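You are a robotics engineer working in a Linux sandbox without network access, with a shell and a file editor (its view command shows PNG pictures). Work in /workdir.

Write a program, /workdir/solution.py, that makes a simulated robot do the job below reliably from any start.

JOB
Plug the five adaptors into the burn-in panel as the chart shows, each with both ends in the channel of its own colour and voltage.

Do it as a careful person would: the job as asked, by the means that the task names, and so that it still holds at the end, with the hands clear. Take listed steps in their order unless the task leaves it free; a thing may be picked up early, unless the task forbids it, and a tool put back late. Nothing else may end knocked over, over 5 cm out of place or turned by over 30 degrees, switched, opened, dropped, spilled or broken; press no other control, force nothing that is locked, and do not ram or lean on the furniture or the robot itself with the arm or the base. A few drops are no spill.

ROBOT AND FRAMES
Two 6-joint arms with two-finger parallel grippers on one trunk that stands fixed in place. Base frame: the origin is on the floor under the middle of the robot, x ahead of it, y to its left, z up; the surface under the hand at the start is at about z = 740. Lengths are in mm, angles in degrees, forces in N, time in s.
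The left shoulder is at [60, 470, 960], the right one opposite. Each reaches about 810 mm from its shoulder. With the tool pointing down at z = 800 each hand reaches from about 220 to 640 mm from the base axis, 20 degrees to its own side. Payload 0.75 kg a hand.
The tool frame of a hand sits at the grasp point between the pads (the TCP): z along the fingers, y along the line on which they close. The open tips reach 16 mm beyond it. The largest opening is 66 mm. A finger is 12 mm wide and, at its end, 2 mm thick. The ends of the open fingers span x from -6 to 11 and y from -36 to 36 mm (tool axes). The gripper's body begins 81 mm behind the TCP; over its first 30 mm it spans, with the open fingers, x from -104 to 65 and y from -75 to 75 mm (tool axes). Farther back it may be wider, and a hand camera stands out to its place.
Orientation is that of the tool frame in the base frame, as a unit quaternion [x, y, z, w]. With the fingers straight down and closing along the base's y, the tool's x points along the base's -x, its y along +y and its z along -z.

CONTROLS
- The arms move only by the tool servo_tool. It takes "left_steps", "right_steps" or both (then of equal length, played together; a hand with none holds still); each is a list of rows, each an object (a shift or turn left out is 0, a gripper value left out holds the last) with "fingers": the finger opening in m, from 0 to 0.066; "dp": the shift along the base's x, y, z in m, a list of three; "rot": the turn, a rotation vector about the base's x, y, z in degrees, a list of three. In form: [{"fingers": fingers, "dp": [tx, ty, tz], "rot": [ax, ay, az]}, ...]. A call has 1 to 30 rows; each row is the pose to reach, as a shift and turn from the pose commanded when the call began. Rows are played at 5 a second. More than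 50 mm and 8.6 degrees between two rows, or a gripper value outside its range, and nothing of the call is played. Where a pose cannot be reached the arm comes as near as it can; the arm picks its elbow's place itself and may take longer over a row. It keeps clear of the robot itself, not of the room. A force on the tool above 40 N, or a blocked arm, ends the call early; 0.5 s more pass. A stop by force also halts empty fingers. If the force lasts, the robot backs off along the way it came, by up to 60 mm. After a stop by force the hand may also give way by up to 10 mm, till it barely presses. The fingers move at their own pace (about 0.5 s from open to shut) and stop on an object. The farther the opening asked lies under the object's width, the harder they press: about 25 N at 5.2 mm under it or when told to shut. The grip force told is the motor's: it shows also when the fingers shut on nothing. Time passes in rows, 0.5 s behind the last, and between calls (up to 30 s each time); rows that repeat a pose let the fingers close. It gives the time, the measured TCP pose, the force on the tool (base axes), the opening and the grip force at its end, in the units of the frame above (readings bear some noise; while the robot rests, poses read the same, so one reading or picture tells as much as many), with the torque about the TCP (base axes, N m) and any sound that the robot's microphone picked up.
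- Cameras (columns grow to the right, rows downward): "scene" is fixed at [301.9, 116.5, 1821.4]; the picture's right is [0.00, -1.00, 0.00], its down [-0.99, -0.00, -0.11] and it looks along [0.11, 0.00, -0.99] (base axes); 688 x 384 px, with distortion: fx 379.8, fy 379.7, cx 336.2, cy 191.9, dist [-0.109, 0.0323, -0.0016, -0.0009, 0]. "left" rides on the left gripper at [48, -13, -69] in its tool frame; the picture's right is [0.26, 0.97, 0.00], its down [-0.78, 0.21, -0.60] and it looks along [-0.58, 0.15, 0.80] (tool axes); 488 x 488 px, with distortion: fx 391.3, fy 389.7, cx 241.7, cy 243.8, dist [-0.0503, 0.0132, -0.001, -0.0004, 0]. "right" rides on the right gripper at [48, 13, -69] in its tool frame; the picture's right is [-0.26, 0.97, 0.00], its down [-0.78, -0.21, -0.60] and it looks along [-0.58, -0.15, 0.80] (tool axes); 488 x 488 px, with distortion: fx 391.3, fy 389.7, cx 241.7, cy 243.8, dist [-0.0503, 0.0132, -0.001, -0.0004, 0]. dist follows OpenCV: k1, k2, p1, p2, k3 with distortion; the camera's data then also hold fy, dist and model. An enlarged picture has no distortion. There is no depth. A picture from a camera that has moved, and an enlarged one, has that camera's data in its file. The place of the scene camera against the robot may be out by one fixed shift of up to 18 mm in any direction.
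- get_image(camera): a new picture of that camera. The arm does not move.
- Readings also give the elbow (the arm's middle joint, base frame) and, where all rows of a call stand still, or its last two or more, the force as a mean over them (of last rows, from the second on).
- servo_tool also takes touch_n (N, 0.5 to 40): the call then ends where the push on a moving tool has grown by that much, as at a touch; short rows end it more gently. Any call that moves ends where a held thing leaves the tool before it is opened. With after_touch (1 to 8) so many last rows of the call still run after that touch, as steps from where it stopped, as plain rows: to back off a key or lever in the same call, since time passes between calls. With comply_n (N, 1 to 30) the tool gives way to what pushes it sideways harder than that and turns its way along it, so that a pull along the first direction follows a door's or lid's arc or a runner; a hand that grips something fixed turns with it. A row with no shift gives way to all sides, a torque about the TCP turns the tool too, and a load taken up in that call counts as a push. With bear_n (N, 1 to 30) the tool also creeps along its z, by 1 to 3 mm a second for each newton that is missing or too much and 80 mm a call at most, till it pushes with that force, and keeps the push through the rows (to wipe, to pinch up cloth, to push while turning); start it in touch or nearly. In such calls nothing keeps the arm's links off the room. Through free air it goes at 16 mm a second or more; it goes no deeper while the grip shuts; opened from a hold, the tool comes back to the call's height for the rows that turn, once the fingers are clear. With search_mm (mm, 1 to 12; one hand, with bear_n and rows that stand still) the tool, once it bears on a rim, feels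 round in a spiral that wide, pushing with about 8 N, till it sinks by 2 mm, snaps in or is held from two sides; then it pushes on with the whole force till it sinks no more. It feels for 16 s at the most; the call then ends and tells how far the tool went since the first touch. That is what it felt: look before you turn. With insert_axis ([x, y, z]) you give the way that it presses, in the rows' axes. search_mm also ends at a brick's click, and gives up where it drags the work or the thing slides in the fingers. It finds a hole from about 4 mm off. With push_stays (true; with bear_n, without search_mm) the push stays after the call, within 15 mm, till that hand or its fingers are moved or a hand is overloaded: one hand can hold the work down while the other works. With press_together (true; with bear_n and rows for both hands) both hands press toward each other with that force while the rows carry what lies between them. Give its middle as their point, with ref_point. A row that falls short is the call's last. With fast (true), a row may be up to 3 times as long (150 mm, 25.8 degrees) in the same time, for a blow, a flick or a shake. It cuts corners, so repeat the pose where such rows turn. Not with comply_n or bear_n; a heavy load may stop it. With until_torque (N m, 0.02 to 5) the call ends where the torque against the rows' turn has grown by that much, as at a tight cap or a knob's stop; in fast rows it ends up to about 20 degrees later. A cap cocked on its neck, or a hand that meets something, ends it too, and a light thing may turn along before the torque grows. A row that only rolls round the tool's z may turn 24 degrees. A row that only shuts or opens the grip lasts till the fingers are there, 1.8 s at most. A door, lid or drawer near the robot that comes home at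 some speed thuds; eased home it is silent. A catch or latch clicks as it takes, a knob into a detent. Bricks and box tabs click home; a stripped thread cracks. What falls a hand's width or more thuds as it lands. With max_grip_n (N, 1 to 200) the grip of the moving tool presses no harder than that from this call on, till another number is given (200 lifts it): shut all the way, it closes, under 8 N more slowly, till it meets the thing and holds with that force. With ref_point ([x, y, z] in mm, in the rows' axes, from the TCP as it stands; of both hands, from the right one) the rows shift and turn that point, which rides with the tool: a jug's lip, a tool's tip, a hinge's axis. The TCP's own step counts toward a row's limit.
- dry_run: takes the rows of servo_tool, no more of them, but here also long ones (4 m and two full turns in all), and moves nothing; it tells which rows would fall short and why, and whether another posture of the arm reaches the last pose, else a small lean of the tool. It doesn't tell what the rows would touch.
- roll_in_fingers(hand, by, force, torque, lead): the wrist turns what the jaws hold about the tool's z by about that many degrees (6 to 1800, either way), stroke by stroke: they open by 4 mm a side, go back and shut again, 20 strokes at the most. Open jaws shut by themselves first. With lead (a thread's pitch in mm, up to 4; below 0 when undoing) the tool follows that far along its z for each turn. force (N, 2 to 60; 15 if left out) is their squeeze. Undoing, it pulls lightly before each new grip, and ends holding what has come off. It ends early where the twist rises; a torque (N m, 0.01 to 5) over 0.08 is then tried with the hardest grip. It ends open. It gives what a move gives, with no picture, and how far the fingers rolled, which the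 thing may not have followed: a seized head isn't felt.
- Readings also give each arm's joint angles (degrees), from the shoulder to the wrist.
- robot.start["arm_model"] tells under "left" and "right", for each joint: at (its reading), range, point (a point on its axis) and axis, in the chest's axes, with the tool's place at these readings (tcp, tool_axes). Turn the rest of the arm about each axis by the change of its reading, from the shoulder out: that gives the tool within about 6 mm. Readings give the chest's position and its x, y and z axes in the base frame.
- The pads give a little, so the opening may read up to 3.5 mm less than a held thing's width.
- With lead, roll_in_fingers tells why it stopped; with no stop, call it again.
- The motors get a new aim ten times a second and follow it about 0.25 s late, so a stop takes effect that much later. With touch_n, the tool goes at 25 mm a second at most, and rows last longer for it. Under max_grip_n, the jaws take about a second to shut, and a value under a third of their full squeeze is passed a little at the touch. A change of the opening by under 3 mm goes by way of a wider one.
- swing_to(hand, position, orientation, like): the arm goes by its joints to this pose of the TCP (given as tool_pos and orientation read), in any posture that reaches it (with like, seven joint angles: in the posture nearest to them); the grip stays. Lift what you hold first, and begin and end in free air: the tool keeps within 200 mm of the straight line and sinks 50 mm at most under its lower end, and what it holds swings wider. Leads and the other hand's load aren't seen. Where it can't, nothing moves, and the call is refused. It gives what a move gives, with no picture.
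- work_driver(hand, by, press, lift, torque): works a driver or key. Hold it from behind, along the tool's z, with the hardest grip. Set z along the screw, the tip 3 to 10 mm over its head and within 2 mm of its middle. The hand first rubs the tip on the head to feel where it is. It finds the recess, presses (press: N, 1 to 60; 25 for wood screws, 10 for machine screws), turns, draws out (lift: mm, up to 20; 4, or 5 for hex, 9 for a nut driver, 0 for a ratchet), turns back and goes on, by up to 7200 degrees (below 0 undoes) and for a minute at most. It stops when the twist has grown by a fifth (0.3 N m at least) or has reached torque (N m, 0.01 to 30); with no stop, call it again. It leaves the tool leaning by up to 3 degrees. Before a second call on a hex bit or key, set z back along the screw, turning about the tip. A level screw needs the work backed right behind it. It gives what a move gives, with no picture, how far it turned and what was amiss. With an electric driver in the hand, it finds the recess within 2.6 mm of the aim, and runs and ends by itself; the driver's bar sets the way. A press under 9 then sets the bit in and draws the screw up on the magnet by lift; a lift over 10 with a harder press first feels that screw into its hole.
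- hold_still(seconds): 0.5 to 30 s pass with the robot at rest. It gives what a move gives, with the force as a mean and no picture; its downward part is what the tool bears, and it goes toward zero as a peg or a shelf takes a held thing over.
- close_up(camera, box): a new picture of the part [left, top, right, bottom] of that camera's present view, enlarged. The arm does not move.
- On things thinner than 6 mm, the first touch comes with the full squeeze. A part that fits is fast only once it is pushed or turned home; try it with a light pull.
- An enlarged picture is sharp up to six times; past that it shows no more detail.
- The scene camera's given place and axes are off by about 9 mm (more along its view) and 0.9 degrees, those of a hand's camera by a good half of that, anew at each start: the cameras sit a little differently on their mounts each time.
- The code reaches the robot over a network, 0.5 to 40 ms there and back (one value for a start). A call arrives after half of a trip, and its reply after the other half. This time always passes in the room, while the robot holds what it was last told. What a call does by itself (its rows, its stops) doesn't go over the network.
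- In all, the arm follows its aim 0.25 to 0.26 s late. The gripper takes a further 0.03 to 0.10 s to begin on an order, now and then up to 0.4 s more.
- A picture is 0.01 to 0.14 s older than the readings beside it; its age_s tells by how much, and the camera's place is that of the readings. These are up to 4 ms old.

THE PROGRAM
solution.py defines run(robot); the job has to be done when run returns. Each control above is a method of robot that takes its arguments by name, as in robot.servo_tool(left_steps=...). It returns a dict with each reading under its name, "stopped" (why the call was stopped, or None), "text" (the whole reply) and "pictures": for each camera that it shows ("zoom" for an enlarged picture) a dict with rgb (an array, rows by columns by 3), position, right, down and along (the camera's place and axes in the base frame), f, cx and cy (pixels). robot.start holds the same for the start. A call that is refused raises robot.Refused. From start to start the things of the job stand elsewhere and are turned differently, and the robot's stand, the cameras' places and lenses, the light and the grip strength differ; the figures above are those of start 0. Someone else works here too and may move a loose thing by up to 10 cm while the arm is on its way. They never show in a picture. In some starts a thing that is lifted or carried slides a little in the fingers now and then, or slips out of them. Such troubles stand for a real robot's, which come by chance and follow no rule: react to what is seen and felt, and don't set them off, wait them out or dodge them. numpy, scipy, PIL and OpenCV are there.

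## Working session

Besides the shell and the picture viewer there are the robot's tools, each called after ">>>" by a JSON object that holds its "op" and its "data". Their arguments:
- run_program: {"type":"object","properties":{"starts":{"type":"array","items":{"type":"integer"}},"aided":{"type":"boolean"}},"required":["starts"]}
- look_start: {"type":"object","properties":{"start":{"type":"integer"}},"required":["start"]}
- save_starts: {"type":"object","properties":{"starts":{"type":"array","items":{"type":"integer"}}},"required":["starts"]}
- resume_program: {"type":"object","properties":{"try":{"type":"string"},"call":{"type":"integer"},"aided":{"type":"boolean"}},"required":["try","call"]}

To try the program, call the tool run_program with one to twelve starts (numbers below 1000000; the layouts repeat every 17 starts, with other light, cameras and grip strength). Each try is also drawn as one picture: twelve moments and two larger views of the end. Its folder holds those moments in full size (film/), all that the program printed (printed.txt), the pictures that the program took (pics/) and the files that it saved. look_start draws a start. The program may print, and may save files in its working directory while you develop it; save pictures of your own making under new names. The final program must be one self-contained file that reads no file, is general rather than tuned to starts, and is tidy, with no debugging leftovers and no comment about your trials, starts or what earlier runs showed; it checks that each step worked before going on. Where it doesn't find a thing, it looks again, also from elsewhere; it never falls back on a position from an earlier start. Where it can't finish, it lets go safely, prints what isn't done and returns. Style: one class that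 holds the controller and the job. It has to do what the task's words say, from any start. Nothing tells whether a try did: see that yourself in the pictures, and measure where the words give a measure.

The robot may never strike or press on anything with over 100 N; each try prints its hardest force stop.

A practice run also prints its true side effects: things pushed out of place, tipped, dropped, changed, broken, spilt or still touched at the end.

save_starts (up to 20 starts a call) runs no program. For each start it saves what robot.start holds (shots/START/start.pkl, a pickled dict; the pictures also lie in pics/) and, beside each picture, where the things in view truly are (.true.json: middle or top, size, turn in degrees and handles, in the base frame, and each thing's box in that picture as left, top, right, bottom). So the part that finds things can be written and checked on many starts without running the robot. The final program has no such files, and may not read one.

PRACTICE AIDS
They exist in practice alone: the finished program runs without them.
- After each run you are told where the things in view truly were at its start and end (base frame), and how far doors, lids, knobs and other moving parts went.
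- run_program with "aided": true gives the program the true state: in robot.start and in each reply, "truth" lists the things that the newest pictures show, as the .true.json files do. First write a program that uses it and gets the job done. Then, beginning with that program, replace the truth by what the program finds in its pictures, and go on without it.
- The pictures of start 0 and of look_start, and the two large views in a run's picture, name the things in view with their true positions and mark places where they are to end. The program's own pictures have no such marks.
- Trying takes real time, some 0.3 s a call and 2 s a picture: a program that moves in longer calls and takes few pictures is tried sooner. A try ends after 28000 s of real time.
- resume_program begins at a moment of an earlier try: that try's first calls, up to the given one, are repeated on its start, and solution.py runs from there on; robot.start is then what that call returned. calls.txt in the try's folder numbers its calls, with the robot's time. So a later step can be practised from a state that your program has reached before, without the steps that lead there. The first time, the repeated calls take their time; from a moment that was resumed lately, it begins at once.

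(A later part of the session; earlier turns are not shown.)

View /workdir/v/right.png

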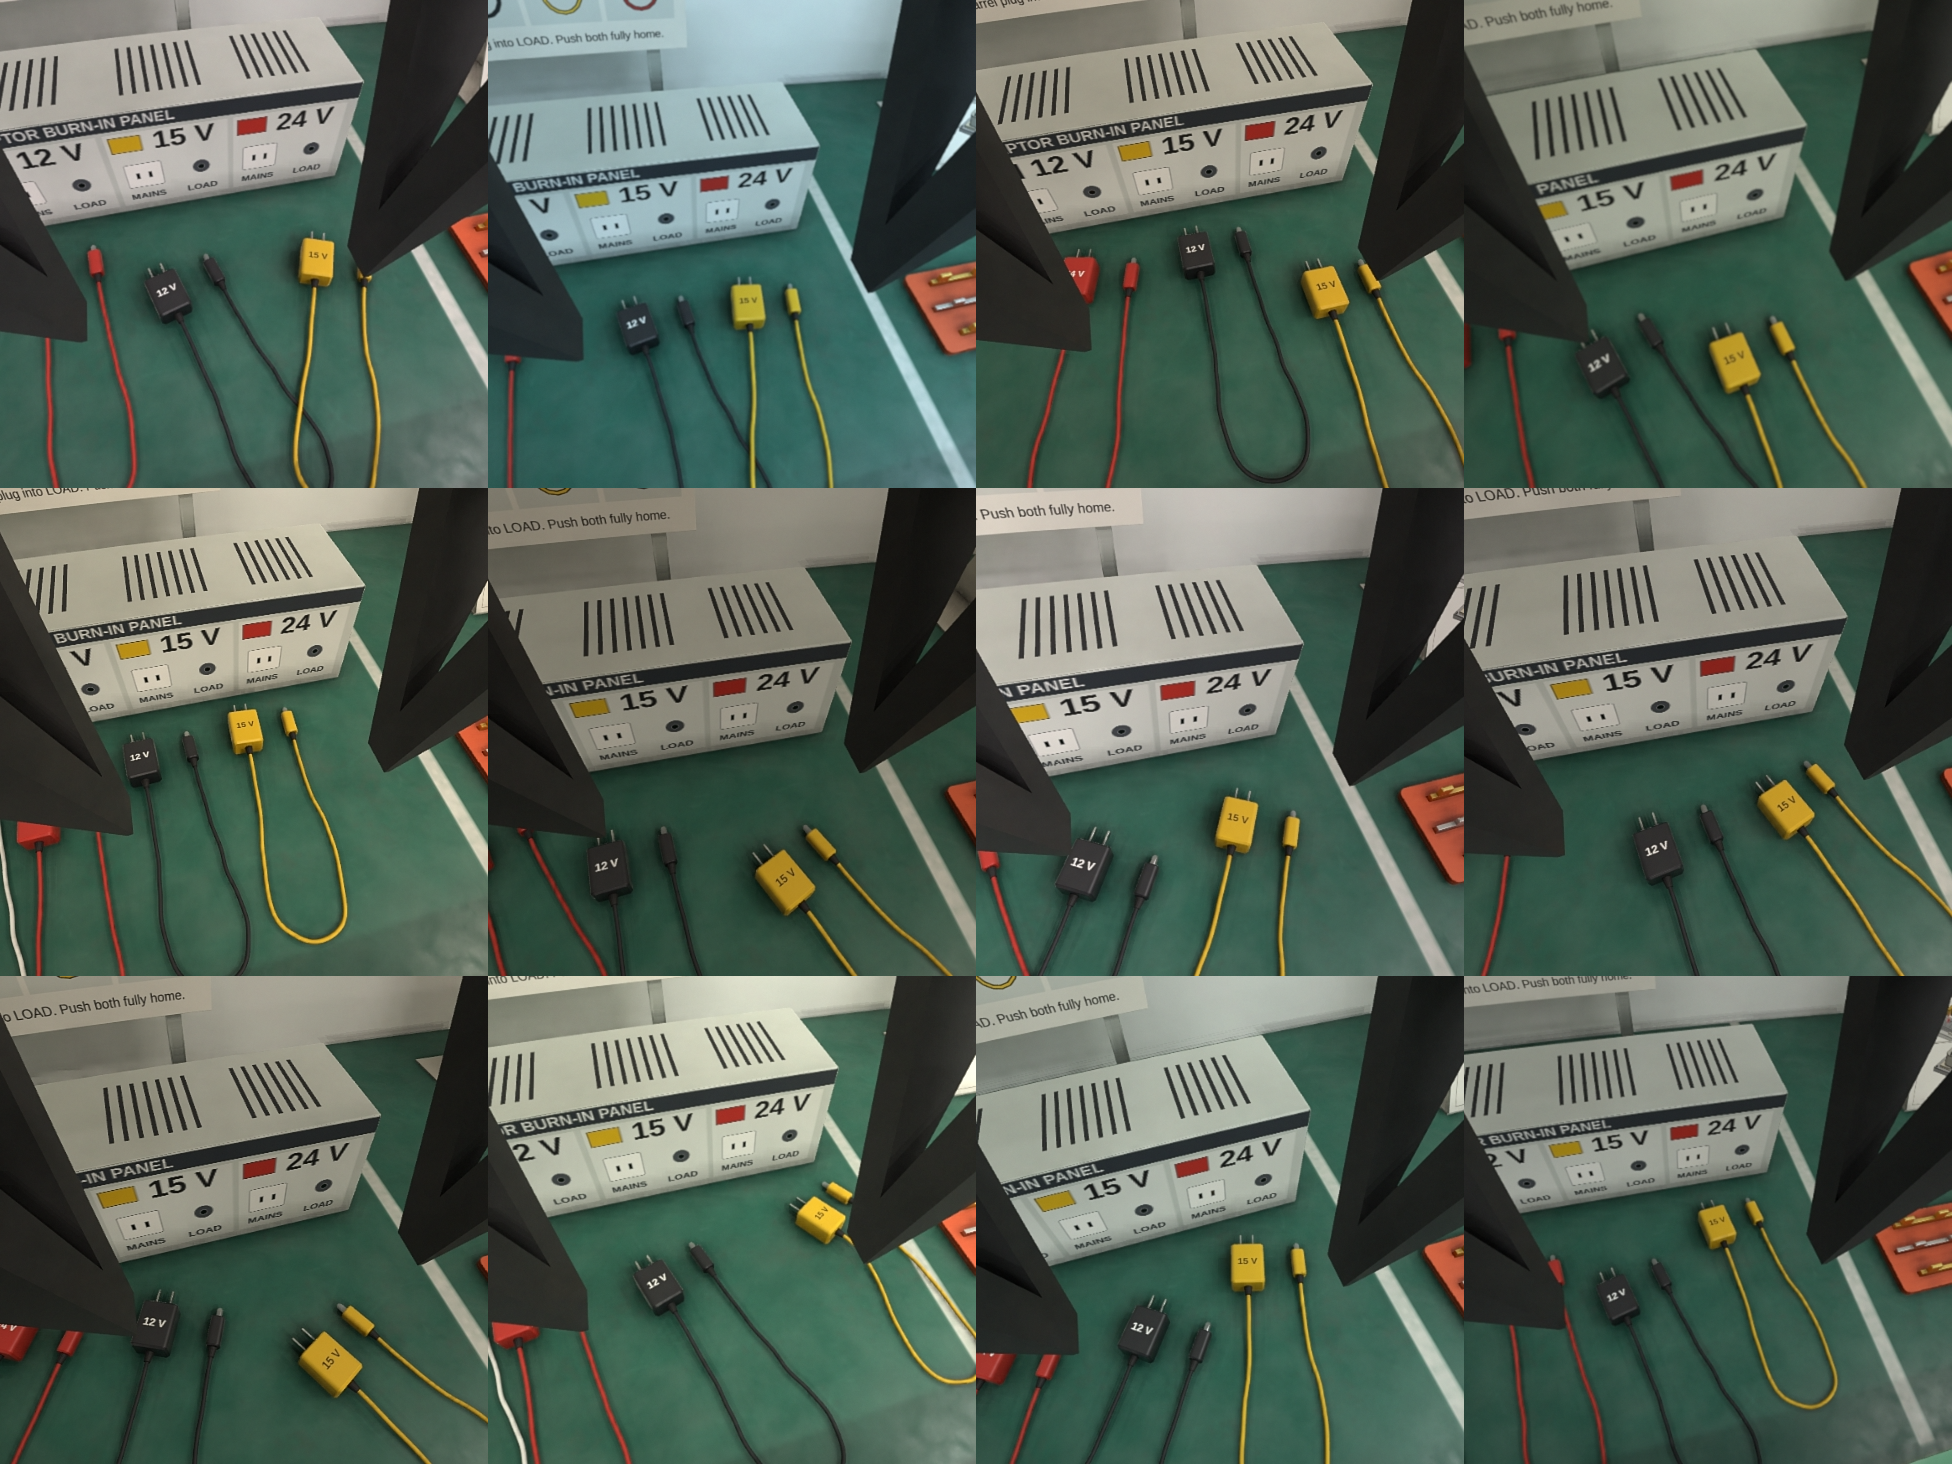

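```bash
cd /workdir; mkdir -p dev; cat > dev/base.py <<'E'
import numpy as np, pickle, time, os
from scipy.spatial.transform import Rotation as Rot
DOWN=np.diag([-1.,1.,-1.])
def ori(yaw=0,tilt=0):
    return Rot.from_euler('z',yaw,degrees=True).as_matrix()@Rot.from_euler('y',-tilt,degrees=True).as_matrix()@DOWN
class B:
    def __init__(s,robot):
        s.r=robot; s.last=dict(robot.start); s.log=[]
    def up(s,o):
        s.last.update(o); return o
    def pose(s,h):
        return np.array(s.last[h+'_tool_pos'],float),Rot.from_quat(s.last[h+'_orientation']).as_matrix()
    def rel(s,h,dp,rv=(0,0,0),fingers=None,step=30,hold=1,**kw):
        dp=np.array(dp,float); rv=np.array(rv,float)
        n=int(max(1,np.ceil(np.linalg.norm(dp)/step),np.ceil(np.linalg.norm(rv)/6)))
        rows=[]
        for i in list(range(1,n+1))+[n]*hold:
            r={'dp':list(dp*i/n/1000),'rot':list(rv*i/n)}
            if fingers is not None: r['fingers']=fingers/1000
            rows.append(r)
        return s.up(s.r.servo_tool(**{h+'_steps':rows},**kw))
    def go(s,h,p,R,**kw):
        p0,R0=s.pose(h)
        o=s.rel(h,np.array(p)-p0,Rot.from_matrix(R@R0.T).as_rotvec(degrees=True),**kw)
        p1,R1=s.pose(h)
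        print('go',h,np.round(p,1),'err',np.round(p1-p,1),np.round(Rot.from_matrix(R1@R.T).as_rotvec(degrees=True),2),o['stopped'],o[h+'_contact_force'],list(o.get('pictures',{})))
        return o
    def pic(s,cam,box=None,tag=''):
        o=s.up(s.r.get_image(camera=cam) if box is None else s.r.close_up(camera=cam,box=box))
        s.log.append((tag,cam,box,o)); return o
    def save(s):
        pickle.dump(s.log,open('log.pkl','wb'))
E
cat dev/base.py > solution.py; cat >> solution.py <<'E'
def run(robot):
    print(os.getcwd(), os.path.exists('/workdir/dev'), os.cpu_count())
    b=B(robot)
    print(robot.start.get('truth'))
    o=b.go('right',[330,-20,900],ori(0,20))
    print(o['text'])
    print(b.pic('right')['text'])
    b.go('right',[420,-20,820],ori(0,25))
    b.pic('right')
    o=b.pic('right',[100,100,344,344]); print(o['text'], {k:(v if k!='rgb' else v.shape) for k,v in o['pictures']['zoom'].items()})
    b.go('right',[440,-20,810],ori(0,50))
    b.pic('right')
    b.pic('right',[0,0,488,488])
    b.go('right',[420,-20,830],ori(0,-15))
    b.pic('right')
    b.go('left',[330,250,900],ori(0,20))
    b.pic('left')
    b.go('left',[400,250,830],ori(0,40))
    b.pic('left')
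    o=b.pic('scene',[200,60,480,280]);print(o['text'], {k:(v if k!='rgb' else v.shape) for k,v in o['pictures']['zoom'].items()})
    b.save()
E
```

```text
(no output)
```

>>> {"op": "run_program", "data": {"starts": [0], "aided": true}}

```text
start 0: the program ran to its end; ended at 12 s after 15 calls; force stops 0; side effects: none; picture: runs/003_start0/film.png
truly, at the start (base frame, mm): adaptor lead middle [330.0, 246.0, 744.0]; mains adaptor middle [463.0, 264.0, 752.0], turned -92.0 degrees; barrel plug middle [464.0, 212.0, 746.0], turned -93.0 degrees; adaptor lead middle [336.0, 315.0, 744.0]; mains adaptor middle [439.0, 401.0, 752.0], turned -59.0 degrees; barrel plug middle [468.0, 357.0, 746.0], turned -65.0 degrees; adaptor lead middle [334.0, 52.0, 743.0]; mains adaptor middle [465.0, 21.0, 752.0], turned -114.0 degrees; barrel plug middle [446.0, -28.0, 746.0], turned -116.0 degrees; adaptor lead middle [290.0, -140.0, 743.0]; mains adaptor middle [411.0, -82.0, 752.0], turned -76.0 degrees; barrel plug middle [427.0, -131.0, 746.0], turned -76.0 degrees; adaptor lead middle [317.0, 123.0, 744.0]; mains adaptor middle [455.0, 137.0, 752.0], turned -92.0 degrees; barrel plug middle [447.0, 86.0, 746.0], turned -97.0 degrees
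truly, at the end (base frame, mm): adaptor lead middle [330.0, 246.0, 744.0]; mains adaptor middle [463.0, 264.0, 752.0], turned -92.0 degrees; barrel plug middle [464.0, 212.0, 746.0], turned -93.0 degrees; adaptor lead middle [336.0, 315.0, 744.0]; mains adaptor middle [439.0, 401.0, 752.0], turned -59.0 degrees; barrel plug middle [468.0, 357.0, 746.0], turned -65.0 degrees; adaptor lead middle [334.0, 52.0, 743.0]; mains adaptor middle [465.0, 21.0, 752.0], turned -114.0 degrees; barrel plug middle [446.0, -28.0, 746.0], turned -116.0 degrees; adaptor lead middle [290.0, -140.0, 743.0]; mains adaptor middle [411.0, -82.0, 752.0], turned -76.0 degrees; barrel plug middle [427.0, -131.0, 746.0], turned -76.0 degrees; adaptor lead middle [317.0, 123.0, 744.0]; mains adaptor middle [455.0, 137.0, 752.0], turned -92.0 degrees; barrel plug middle [447.0, 86.0, 746.0], turned -97.0 degrees; bus bar middle [422.0, -375.0, 755.0], turned -90.0 degrees
, 'centre': [427.0, -131.0, 746.0], 'size': [13.0, 13.0, 38.0], 'yaw': -76.0, 'tilt': 90, 'foot_top_z': [740.0, 753.0]}, {'name': 'adaptor lead', 'centre': [317.0, 123.0, 744.0], 'corners': [[419.0, 138.0, 752.0], [236.0, 154.0, 742.0], [235.0, 110.0, 744.0], [421.0, 89.0, 746.0]], 'top_z': 752.0}, {'name': 'mains adaptor', 'centre': [455.0, 137.0, 752.0], 'size': [32.0, 24.0, 58.0], 'yaw': -92.0, 'tilt': 90, 'foot_top_z': [740.0, 764.0]}, {'name': 'barrel plug', 'centre': [447.0, 86.0, 746.0], 'size': [13.0, 13.0, 38.0], 'yaw': -97.0, 'tilt': 90, 'foot_top_z': [740.0, 753.0]}]
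go right [330 -20 900] err [ 2.1 -3.2  7.2] [ 0.43 -0.28  0.19] None [0.3, 0.2, 2.4] []
time: 1.9
left_tool_pos: [437.0, 358.7, 1059.1]
left_orientation: [0.0, 1.0, 0.003, -0.011]
left_contact_force: [-2.6, 0.0, -2.1]
left_torque: [0.01, -0.07, 0.04]
left_gripper_width: 65.8
left_finger_force: 0.1
left_joint angles: [16.4, 7.5, 0.0, 80.7, 0.1, 93.2, 16.3]
left_elbow: [153.5, 443.7, 1246.4]
right_tool_pos: [332.1, -23.2, 907.2]
right_orientation: [-0.001, 0.984, 0.004, 0.176]
right_contact_force: [0.3, 0.2, 2.4]
right_torque: [-0.05, 0.06, 0.05]
right_gripper_width: 66.2
right_finger_force: 0.0
right_joint angles: [65.5, 30.6, 0.0, 77.6, -20.2, 64.1, 73.0]
right_elbow: [145.0, -283.9, 1188.0]
right joints allow a turn about the tool's z of: [100.0, -240.0]
chest position: [-0.1, 0.0, 959.9]
chest axes: [[1.0, 0.0, 0.0], [0.0, 1.0, 0.0], [0.0, 0.0, 1.0]]
taken
go right [420 -20 820] err [-8.4 -3.5 -5.9] [-0.22  0.87 -0.05] None [-3.4, -6.1, 1.7] []
1.97 times; it has an f, cx and cy of its own {'position': array([338.9, -11.7, 857.9]), 'right': array([0.2334, 0.9669, 0.1027]), 'down': array([ 0.4639, -0.2036,  0.8622]), 'along': array([ 0.8546, -0.1537, -0.4961]), 'f': 771.0, 'cx': 283.3, 'cy': 287.6, 'age_s': 0.094, 'rgb': (488, 488, 3)}
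go right [440 -20 810] err [6.2 2.6 2.8] [ 0.33 -0.67  0.91] None [1.6, 0.4, 2.4] []
go right [420 -20 830] err [-5.  -0.2 -5.8] [-1.07 -3.07 -0.21] None [-3.7, -4.0, 0.8] []
go left [330 250 900] err [1.  3.7 6.3] [-0.11 -0.85 -0.02] None [1.0, 0.0, 1.2] []
go left [400 250 830] err [-1.3 -5.  -1.8] [-0.06  0.01 -0.51] None [0.1, -0.7, 1.7] []
1.69 times; it has an f, cx and cy of its own {'position': array([ 301.9,  116.5, 1821.4]), 'right': array([ 0.0014, -1.    ,  0.    ]), 'down': array([-0.9937, -0.0014, -0.1124]), 'along': array([ 1.124e-01,  2.000e-04, -9.937e-01]), 'f': 642.8, 'cx': 336.7, 'cy': 229.2, 'age_s': 0.083, 'rgb': (382, 688, 3)}
```

```bash
cd /workdir; ls -R runs/003_start0 | head -60; head -c 300 runs/003_start0/printed.txt; echo; cat runs/003_start0/calls.txt; cat > dev/sheet.py <<'E'
import sys,cv2,numpy as np,glob
def sheet(files,out,cols=3,size=488,rot=True):
    ims=[]
    for f in files:
        im=cv2.imread(f)
        if rot and im.shape[0]!=384 and im.shape[1]!=688: im=cv2.rotate(im,cv2.ROTATE_180)
        k=size/max(im.shape[:2]); im=cv2.resize(im,None,fx=k,fy=k,interpolation=cv2.INTER_AREA if k<1 else cv2.INTER_CUBIC)
        c=np.zeros((size,size,3),np.uint8); c[:im.shape[0],:im.shape[1]]=im[:size,:size]
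        cv2.putText(c,f.split('/')[-1][:-4],(3,14),0,.5,(255,0,255),1); ims.append(c)
    while len(ims)%cols: ims.append(ims[0]*0)
    cv2.imwrite(out,np.vstack([np.hstack(ims[i:i+cols]) for i in range(0,len(ims),cols)]))
if __name__=='__main__':
    sheet(sys.argv[4:],sys.argv[1],int(sys.argv[2]),int(sys.argv[3]))
E
python3 dev/sheet.py v/a.png 3 488 $(ls runs/003_start0/pics/*.png | grep -v 000_)
```

```text
runs/003_start0:
calls.txt
film
film.png
log.pkl
pics
printed.txt
solution.py

runs/003_start0/film:
00_0s.png
01_0s.png
02_5s.png
03_5s.png
04_5s.png
05_5s.png
06_10s.png
07_10s.png
08_10s.png
09_10s.png
10_12s.png
11_12s.png

runs/003_start0/pics:
000_left.json
000_left.png
000_right.json
000_right.png
000_scene.json
000_scene.png
002_right.json
002_right.png
004_right.json
004_right.png
005_zoom.json
005_zoom.png
008_right.json
008_right.png
009_zoom.json
009_zoom.png
011_right.json
011_right.png
014_left.json
014_left.png
016_left.json
016_left.png
017_zoom.json
017_zoom.png
/workdir/runs/003_start0 True 2
[{'name': 'adaptor lead', 'centre': [330.0, 246.0, 744.0], 'corners': [[427.0, 265.0, 752.0], [251.0, 274.0, 745.0], [247.0, 231.0, 743.0], [438.0, 213.0, 746.0]], 'top_z': 752.0}, {'name': 'mains adaptor', 'centre': [463.0, 264.0, 752.0], 'size': [32.0, 24.0, 58.0], 
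1 1.9 s servo_tool
2 1.9 s get_image
3 3.7 s servo_tool
4 3.7 s get_image
5 3.7 s close_up
6 5.4 s servo_tool
7 5.4 s get_image
8 5.4 s close_up
9 8.2 s servo_tool
10 8.2 s get_image
11 10.5 s servo_tool
12 10.5 s get_image
13 12.0 s servo_tool
14 12.0 s get_image
15 12.0 s close_up
```

View /workdir/v/a.png

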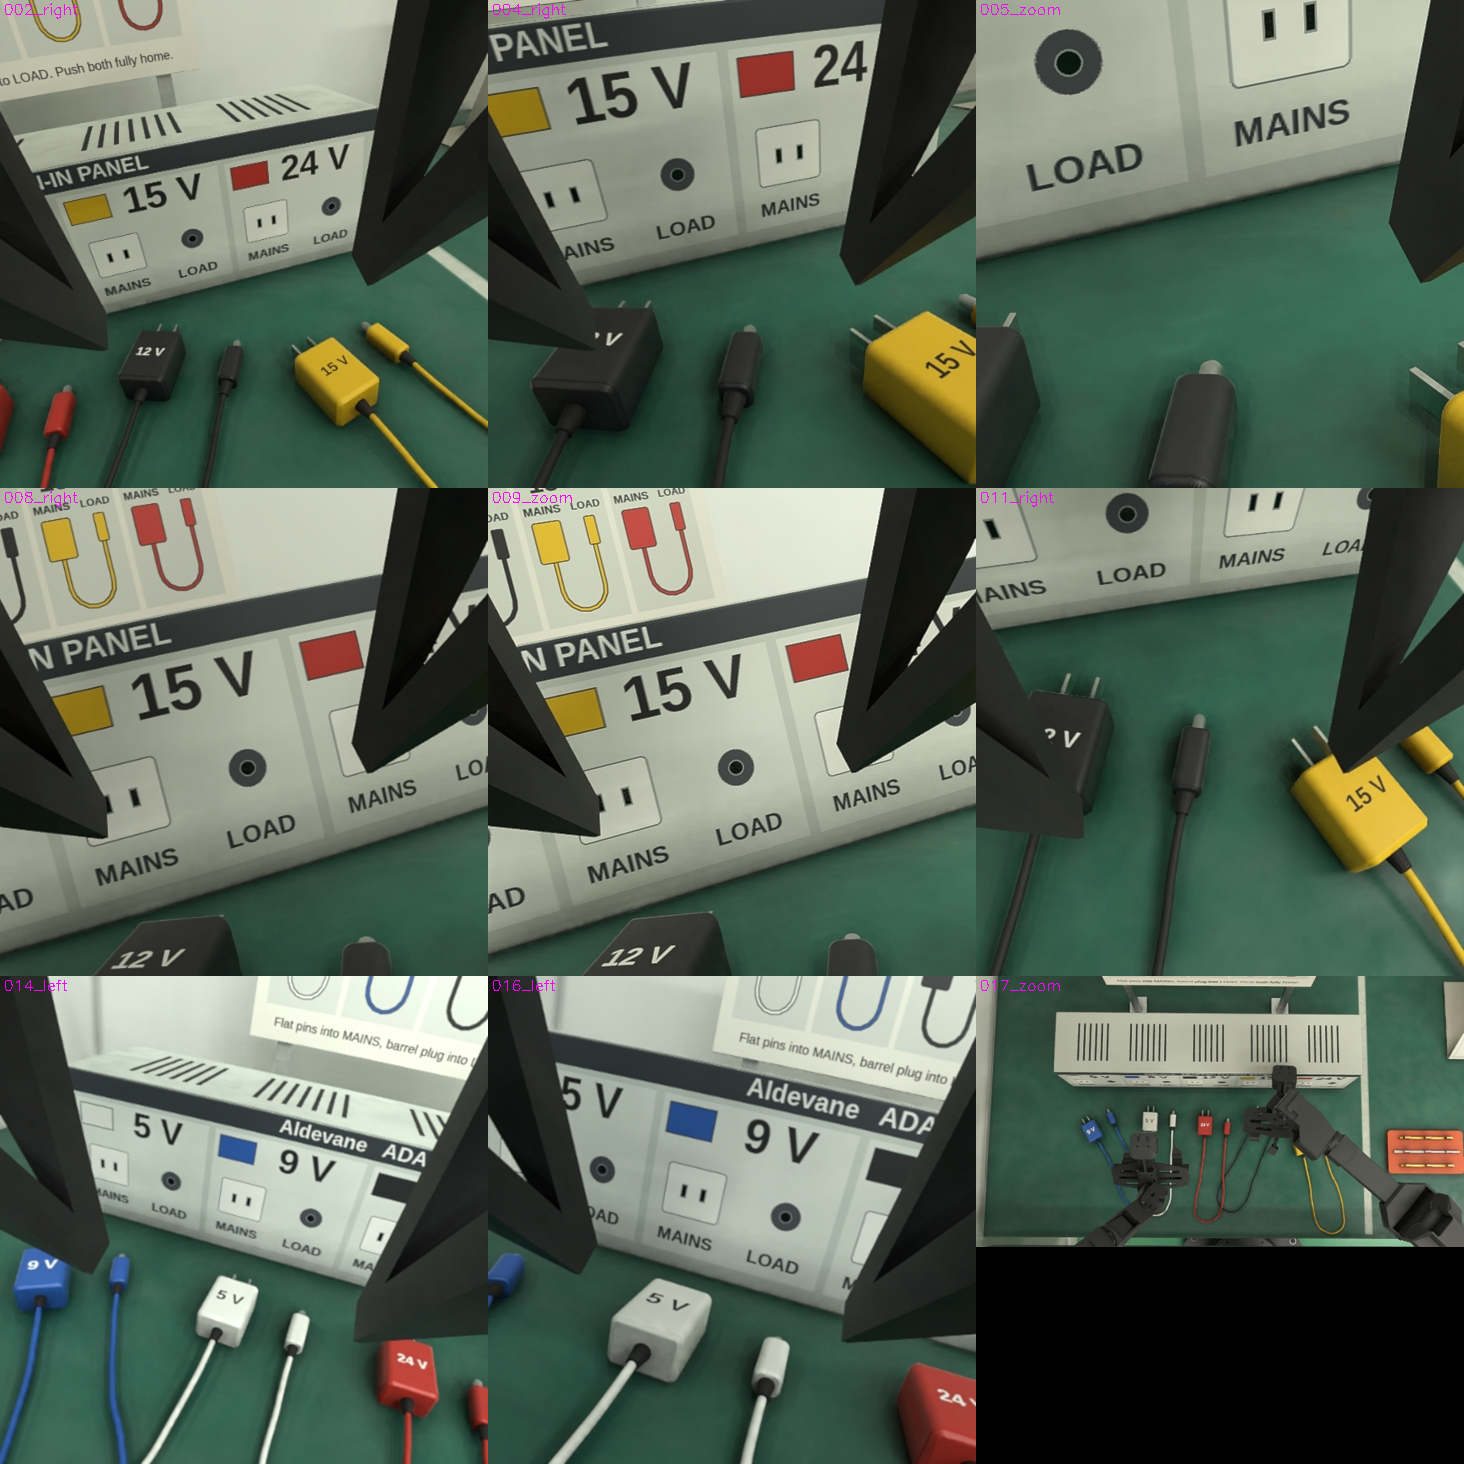

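```bash
cd /workdir; cat > dev/rect0.py <<'E'
import pickle,numpy as np,cv2
from scipy.spatial.transform import Rotation as Rot
from scipy.optimize import least_squares
L=pickle.load(open('runs/003_start0/log.pkl','rb'))
def K(p): return np.array([[p['f'],0,p['cx']],[0,p.get('fy',p['f']),p['cy']],[0,0,1]])
def D(p): return np.array(p.get('dist',np.zeros(5)),float)
out=[]
for i in (0,1,3,6,7):
    p=list(L[i][3]['pictures'].values())[0]
    R=np.array([p['right'],p['down'],p['along']]); c=p['position']
    ys=np.arange(450,-200,-0.4); zs=np.arange(890,720,-.4)
    Y,Z=np.meshgrid(ys,zs); P=np.stack([Y*0+548,Y,Z],-1).reshape(-1,3)
    Q=(P-c)@R.T; ok=(np.abs(Q[:,0])<Q[:,2]*.8)&(np.abs(Q[:,1])<Q[:,2]*.8)
    uv=cv2.projectPoints(Q,np.zeros(3),np.zeros(3),K(p),D(p))[0].reshape(-1,2); uv[~ok]=-10
    uv=uv.reshape(*Y.shape,2).astype(np.float32)
    out.append(cv2.remap(p['rgb'][:,:,::-1],uv[...,0],uv[...,1],cv2.INTER_CUBIC))
cv2.imwrite('v/a.png',np.vstack([np.maximum(out[0],out[3]),np.maximum(out[1],out[4])]))
E
python3 dev/rect0.py
```

```text
(no output)
```

View /workdir/v/a.png

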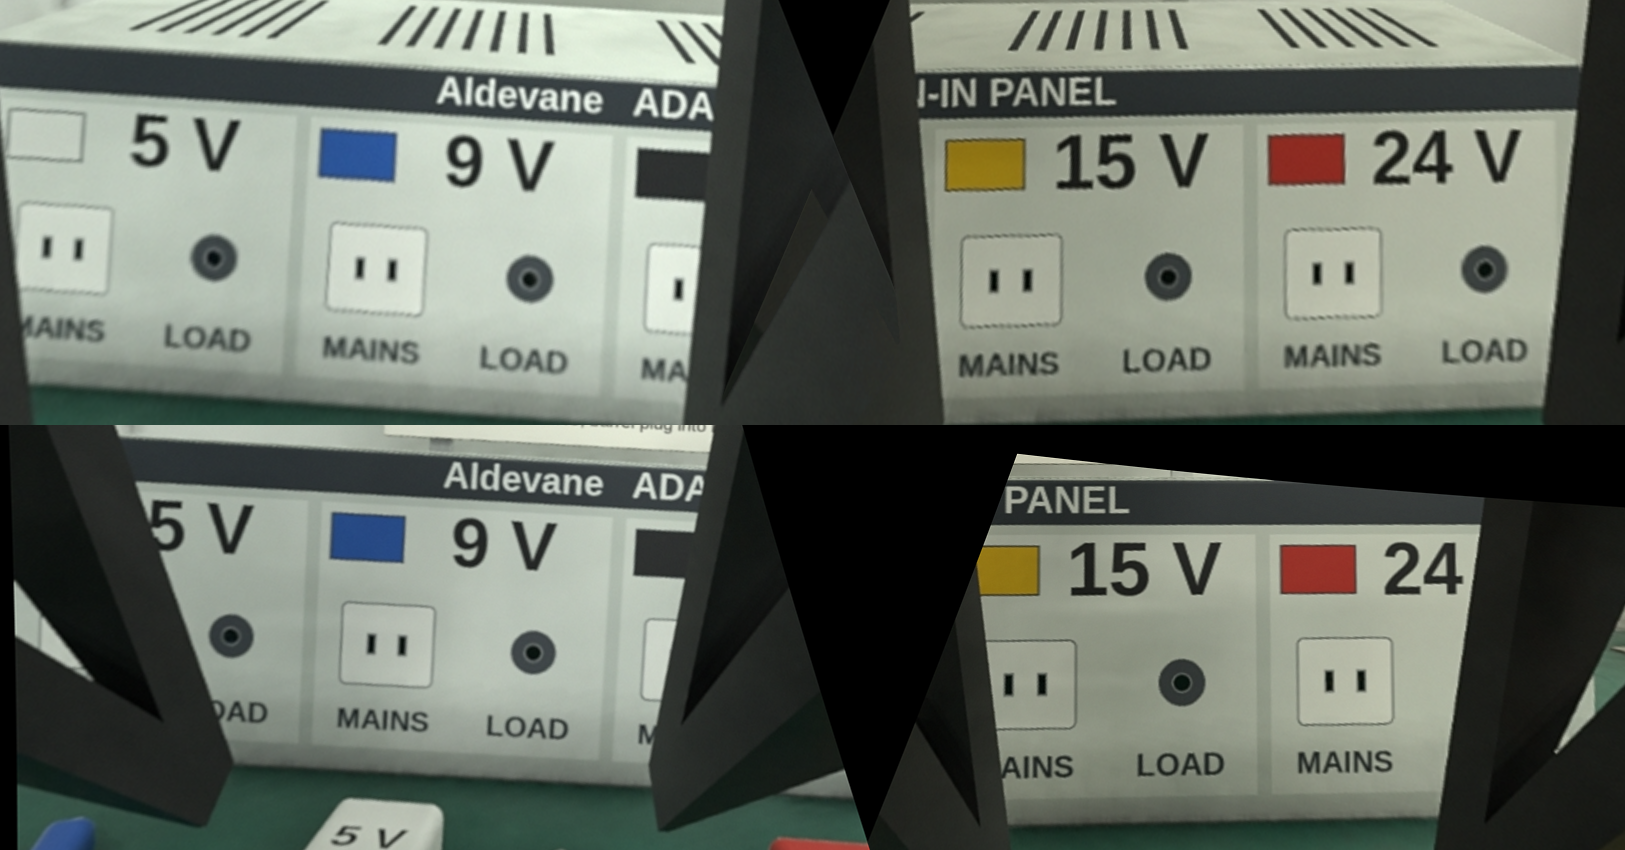

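```bash
cd /workdir; cat dev/base.py > solution.py; cat >> solution.py <<'E'
def around(b,h,P,half):
    p=b.pic(h)['pictures'][h]
    q=np.array([p['right'],p['down'],p['along']])@(np.array(P)-p['position'])
    u=p['cx']+p['f']*q[0]/q[2]; v=p['cy']+p['f']*q[1]/q[2]
    u=np.clip(u,half,488-half); v=np.clip(v,half,488-half)
    b.pic(h,[int(u-half),int(v-half),int(u+half),int(v+half)],tag='obj')
def run(robot):
    b=B(robot)
    b.go('right',[420,-20,920],ori(0,70))
    for w in (66,45,25,10,0):
        b.rel('right',[0,0,0],fingers=w,hold=3)
        b.pic('right',tag='f')
    b.rel('right',[0,0,0],fingers=66,hold=3)
    b.go('right',[425,-90,820],ori(14,-25))
    around(b,'right',[415,-100,750],130)
    b.go('right',[420,-70,790],ori(-80,30))
    around(b,'right',[415,-82,750],130)
    b.go('right',[420,-150,830],ori(0,0))
    b.go('right',[425,-150,790],ori(90,30))
    around(b,'right',[427,-131,746],100)
    b.go('right',[420,-100,850],ori(0,0))
    b.go('right',[470,-50,810],ori(0,40))
    b.pic('right',tag='p')
    around(b,'right',[548,-100,795],70)
    around(b,'right',[548,-35,795],50)
    b.go('right',[480,-50,805],ori(0,10))
    b.pic('right',tag='p')
    for ax in range(3):
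        for d in (1,1,1,1,-1,-1,-1,-1,-1,-1,2,2,2):
            v=np.zeros(3); v[ax]=d
            p0,R0=b.pose('right'); o=b.rel('right',v,hold=0); p1,R1=b.pose('right')
            print(ax,d,np.round(p1-p0,1),np.round(Rot.from_matrix(R1@R0.T).as_rotvec(degrees=True),2),o['right_contact_force'])
    b.save()
E
```

```text
(no output)
```

>>> {"op": "run_program", "data": {"starts": [0]}}

```text
start 0: the program ran to its end; ended at 64 s after 70 calls; force stops 0; side effects: none; picture: runs/004_start0/film.png
truly, at the start (base frame, mm): adaptor lead middle [330.0, 246.0, 744.0]; mains adaptor middle [463.0, 264.0, 752.0], turned -92.0 degrees; barrel plug middle [464.0, 212.0, 746.0], turned -93.0 degrees; adaptor lead middle [336.0, 315.0, 744.0]; mains adaptor middle [439.0, 401.0, 752.0], turned -59.0 degrees; barrel plug middle [468.0, 357.0, 746.0], turned -65.0 degrees; adaptor lead middle [334.0, 52.0, 743.0]; mains adaptor middle [465.0, 21.0, 752.0], turned -114.0 degrees; barrel plug middle [446.0, -28.0, 746.0], turned -116.0 degrees; adaptor lead middle [290.0, -140.0, 743.0]; mains adaptor middle [411.0, -82.0, 752.0], turned -76.0 degrees; barrel plug middle [427.0, -131.0, 746.0], turned -76.0 degrees; adaptor lead middle [317.0, 123.0, 744.0]; mains adaptor middle [455.0, 137.0, 752.0], turned -92.0 degrees; barrel plug middle [447.0, 86.0, 746.0], turned -97.0 degrees
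truly, at the end (base frame, mm): adaptor lead middle [330.0, 246.0, 744.0]; mains adaptor middle [463.0, 264.0, 752.0], turned -92.0 degrees; barrel plug middle [464.0, 212.0, 746.0], turned -93.0 degrees; adaptor lead middle [336.0, 315.0, 744.0]; mains adaptor middle [439.0, 401.0, 752.0], turned -59.0 degrees; barrel plug middle [468.0, 357.0, 746.0], turned -65.0 degrees; adaptor lead middle [334.0, 52.0, 743.0]; mains adaptor middle [465.0, 21.0, 752.0], turned -114.0 degrees; barrel plug middle [446.0, -28.0, 746.0], turned -116.0 degrees; adaptor lead middle [289.0, -140.0, 743.0]; mains adaptor middle [411.0, -83.0, 752.0], turned -75.0 degrees; adaptor lead middle [317.0, 123.0, 744.0]; mains adaptor middle [455.0, 137.0, 752.0], turned -92.0 degrees; barrel plug middle [447.0, 86.0, 746.0], turned -97.0 degrees; bus bar middle [422.0, -375.0, 755.0], turned -90.0 degrees; earth bar middle [390.0, -375.0, 753.0], turned -90.0 degrees
7 -9.1] [-0.34  1.95 -0.69] None [4.7, 5.2, -2.5] []
go right [ 425 -150  790] err [-3.8 -0.1  9.3] [0.25 2.32 1.04] None [-4.5, -2.9, 1.6] []
go right [ 420 -100  850] err [ 4.9 -4.1 -1.7] [-1.95 -0.11  0.46] None [-4.7, -4.8, -0.5] []
go right [470 -50 810] err [3.1 1.3 2.6] [ 0.11 -0.13  0.04] None [0.7, 0.0, 2.5] []
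go right [480 -50 805] err [-6.4  1.2 -4.9] [-0.24  0.36  0.09] None [-7.2, -7.9, 0.7] []
0 1 [ 0.   0.2 -0.7] [-0.01  0.    0.11] [-6.7, -5.9, 0.3]
0 1 [0.8 0.9 0.1] [0.11 0.   0.01] [-7.1, -8.0, 0.3]
0 1 [0.7 0.7 0.2] [0. 0. 0.] [-8.2, -7.7, 0.3]
0 1 [ 0.8 -0.2  0.5] [0. 0. 0.] [-8.1, -8.0, -0.7]
0 -1 [ 0.1 -0.1  0. ] [0. 0. 0.] [-5.3, -5.2, 0.8]
0 -1 [0.3 0.3 0. ] [-0.01  0.    0.11] [-1.6, -0.7, 1.4]
0 -1 [0.1 0.  0. ] [0. 0. 0.] [0.1, 0.6, 1.0]
0 -1 [-0.2 -0.1 -0.9] [0. 0. 0.] [3.4, 3.4, 1.0]
0 -1 [-1.6 -1.6 -2.9] [-0.11  0.12 -0.01] [4.1, 5.3, -1.3]
0 -1 [-0.4 -0.5 -1.2] [-0.11  0.23 -0.12] [5.2, 5.5, -0.2]
0 2 [-0.1 -0.1  0. ] [0. 0. 0.] [-1.5, -1.9, -0.7]
0 2 [0.9 0.7 2.4] [ 0.01 -0.23 -0.11] [-5.9, -6.7, -0.7]
0 2 [1.3 1.3 2. ] [ 0.1  -0.12  0.12] [-8.3, -8.1, 0.3]
1 1 [0.9 0.8 0.6] [ 0.01 -0.   -0.11] [-5.7, -6.3, 0.5]
1 1 [ 0.3  0.3 -0.9] [0. 0. 0.] [-7.6, -8.2, 1.5]
1 1 [0.8 0.9 0.5] [0. 0. 0.] [-6.6, -8.1, 0.8]
1 1 [0.1 0.1 0.1] [0. 0. 0.] [-7.8, -6.8, 1.3]
1 -1 [0. 0. 0.] [0. 0. 0.] [-6.7, -7.3, 0.4]
1 -1 [0.3 0.4 0. ] [ 0.11 -0.11  0.01] [0.0, 0.3, 1.2]
1 -1 [ 0.2 -0.1 -0.2] [0. 0. 0.] [2.9, 0.7, 0.4]
1 -1 [-1.1 -1.3 -3.3] [-0.13  0.24  0.22] [3.0, 5.1, -0.8]
1 -1 [-0.9 -1.4 -3.3] [-0.22  0.23 -0.13] [5.4, 6.5, -0.5]
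1 -1 [-0.6 -1.4 -1.6] [-0.12  0.11  0.1 ] [6.1, 7.1, -1.7]
1 2 [-0.2 -0.4  0. ] [-0.11  0.11 -0.12] [-0.2, 0.6, -1.5]
1 2 [1.8 1.9 4.9] [ 0.24 -0.34 -0.09] [-5.2, -5.9, 0.6]
1 2 [0.8 0.7 2.3] [ 0.22 -0.11  0.13] [-7.9, -8.2, 0.5]
2 1 [0. 0. 0.] [0. 0. 0.] [-6.2, -7.8, 0.7]
2 1 [0.4 0.5 1.2] [ 0.01 -0.   -0.11] [-6.1, -7.3, 1.1]
2 1 [0.5 0.1 0.9] [-0.   -0.12  0.  ] [-3.9, -3.6, 1.0]
2 1 [-0.4 -0.4  0. ] [-0.11  0.24 -0.01] [-4.6, -5.3, 0.9]
2 -1 [0. 0. 0.] [ 0.   -0.11  0.  ] [-5.1, -4.9, 0.1]
2 -1 [0.  0.1 0.1] [0. 0. 0.] [-5.0, -5.2, 1.2]
2 -1 [0.2 0.3 0. ] [0.11 0.   0.01] [-5.2, -5.7, 1.1]
2 -1 [ 0.4  0.6 -0.2] [ 0.11 -0.24  0.01] [-2.4, -1.9, 0.9]
2 -1 [0.1 0.2 0. ] [0. 0. 0.] [-2.9, -3.8, 2.2]
2 -1 [ 0.   0.  -0.1] [0. 0. 0.] [-3.1, -4.3, 1.1]
2 2 [ 0.1  0.2 -0.1] [0. 0. 0.] [0.0, 0.8, 1.3]
2 2 [-0.6 -0.7 -0.1] [-0.23  0.11 -0.02] [-5.7, -5.6, 0.5]
2 2 [-0.6 -0.7 -0.1] [-0.11  0.24 -0.01] [-4.8, -5.4, 0.9]
```

```bash
cd /workdir; head -8 runs/004_start0/printed.txt; python3 dev/sheet.py v/a.png 4 440 $(ls runs/004_start0/pics/*.png | grep -v 000_)
```

```text
go right [420 -20 920] err [-2.1  0.9  2.2] [-0.23  0.11  1.52] None [0.0, 0.7, 0.8] []
go right [425 -90 820] err [-3.1  1.8 10.5] [-0.61 -1.01 -0.31] None [0.7, -0.5, 3.6] []
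go right [420 -70 790] err [  3.5 -10.3  -6.8] [0.01 0.92 1.27] None [-3.0, -7.0, 2.4] []
go right [ 420 -150  830] err [-3.6  3.7 -9.1] [-0.34  1.95 -0.69] None [4.7, 5.2, -2.5] []
go right [ 425 -150  790] err [-3.8 -0.1  9.3] [0.25 2.32 1.04] None [-4.5, -2.9, 1.6] []
go right [ 420 -100  850] err [ 4.9 -4.1 -1.7] [-1.95 -0.11  0.46] None [-4.7, -4.8, -0.5] []
go right [470 -50 810] err [3.1 1.3 2.6] [ 0.11 -0.13  0.04] None [0.7, 0.0, 2.5] []
go right [480 -50 805] err [-6.4  1.2 -4.9] [-0.24  0.36  0.09] None [-7.2, -7.9, 0.7] []
```

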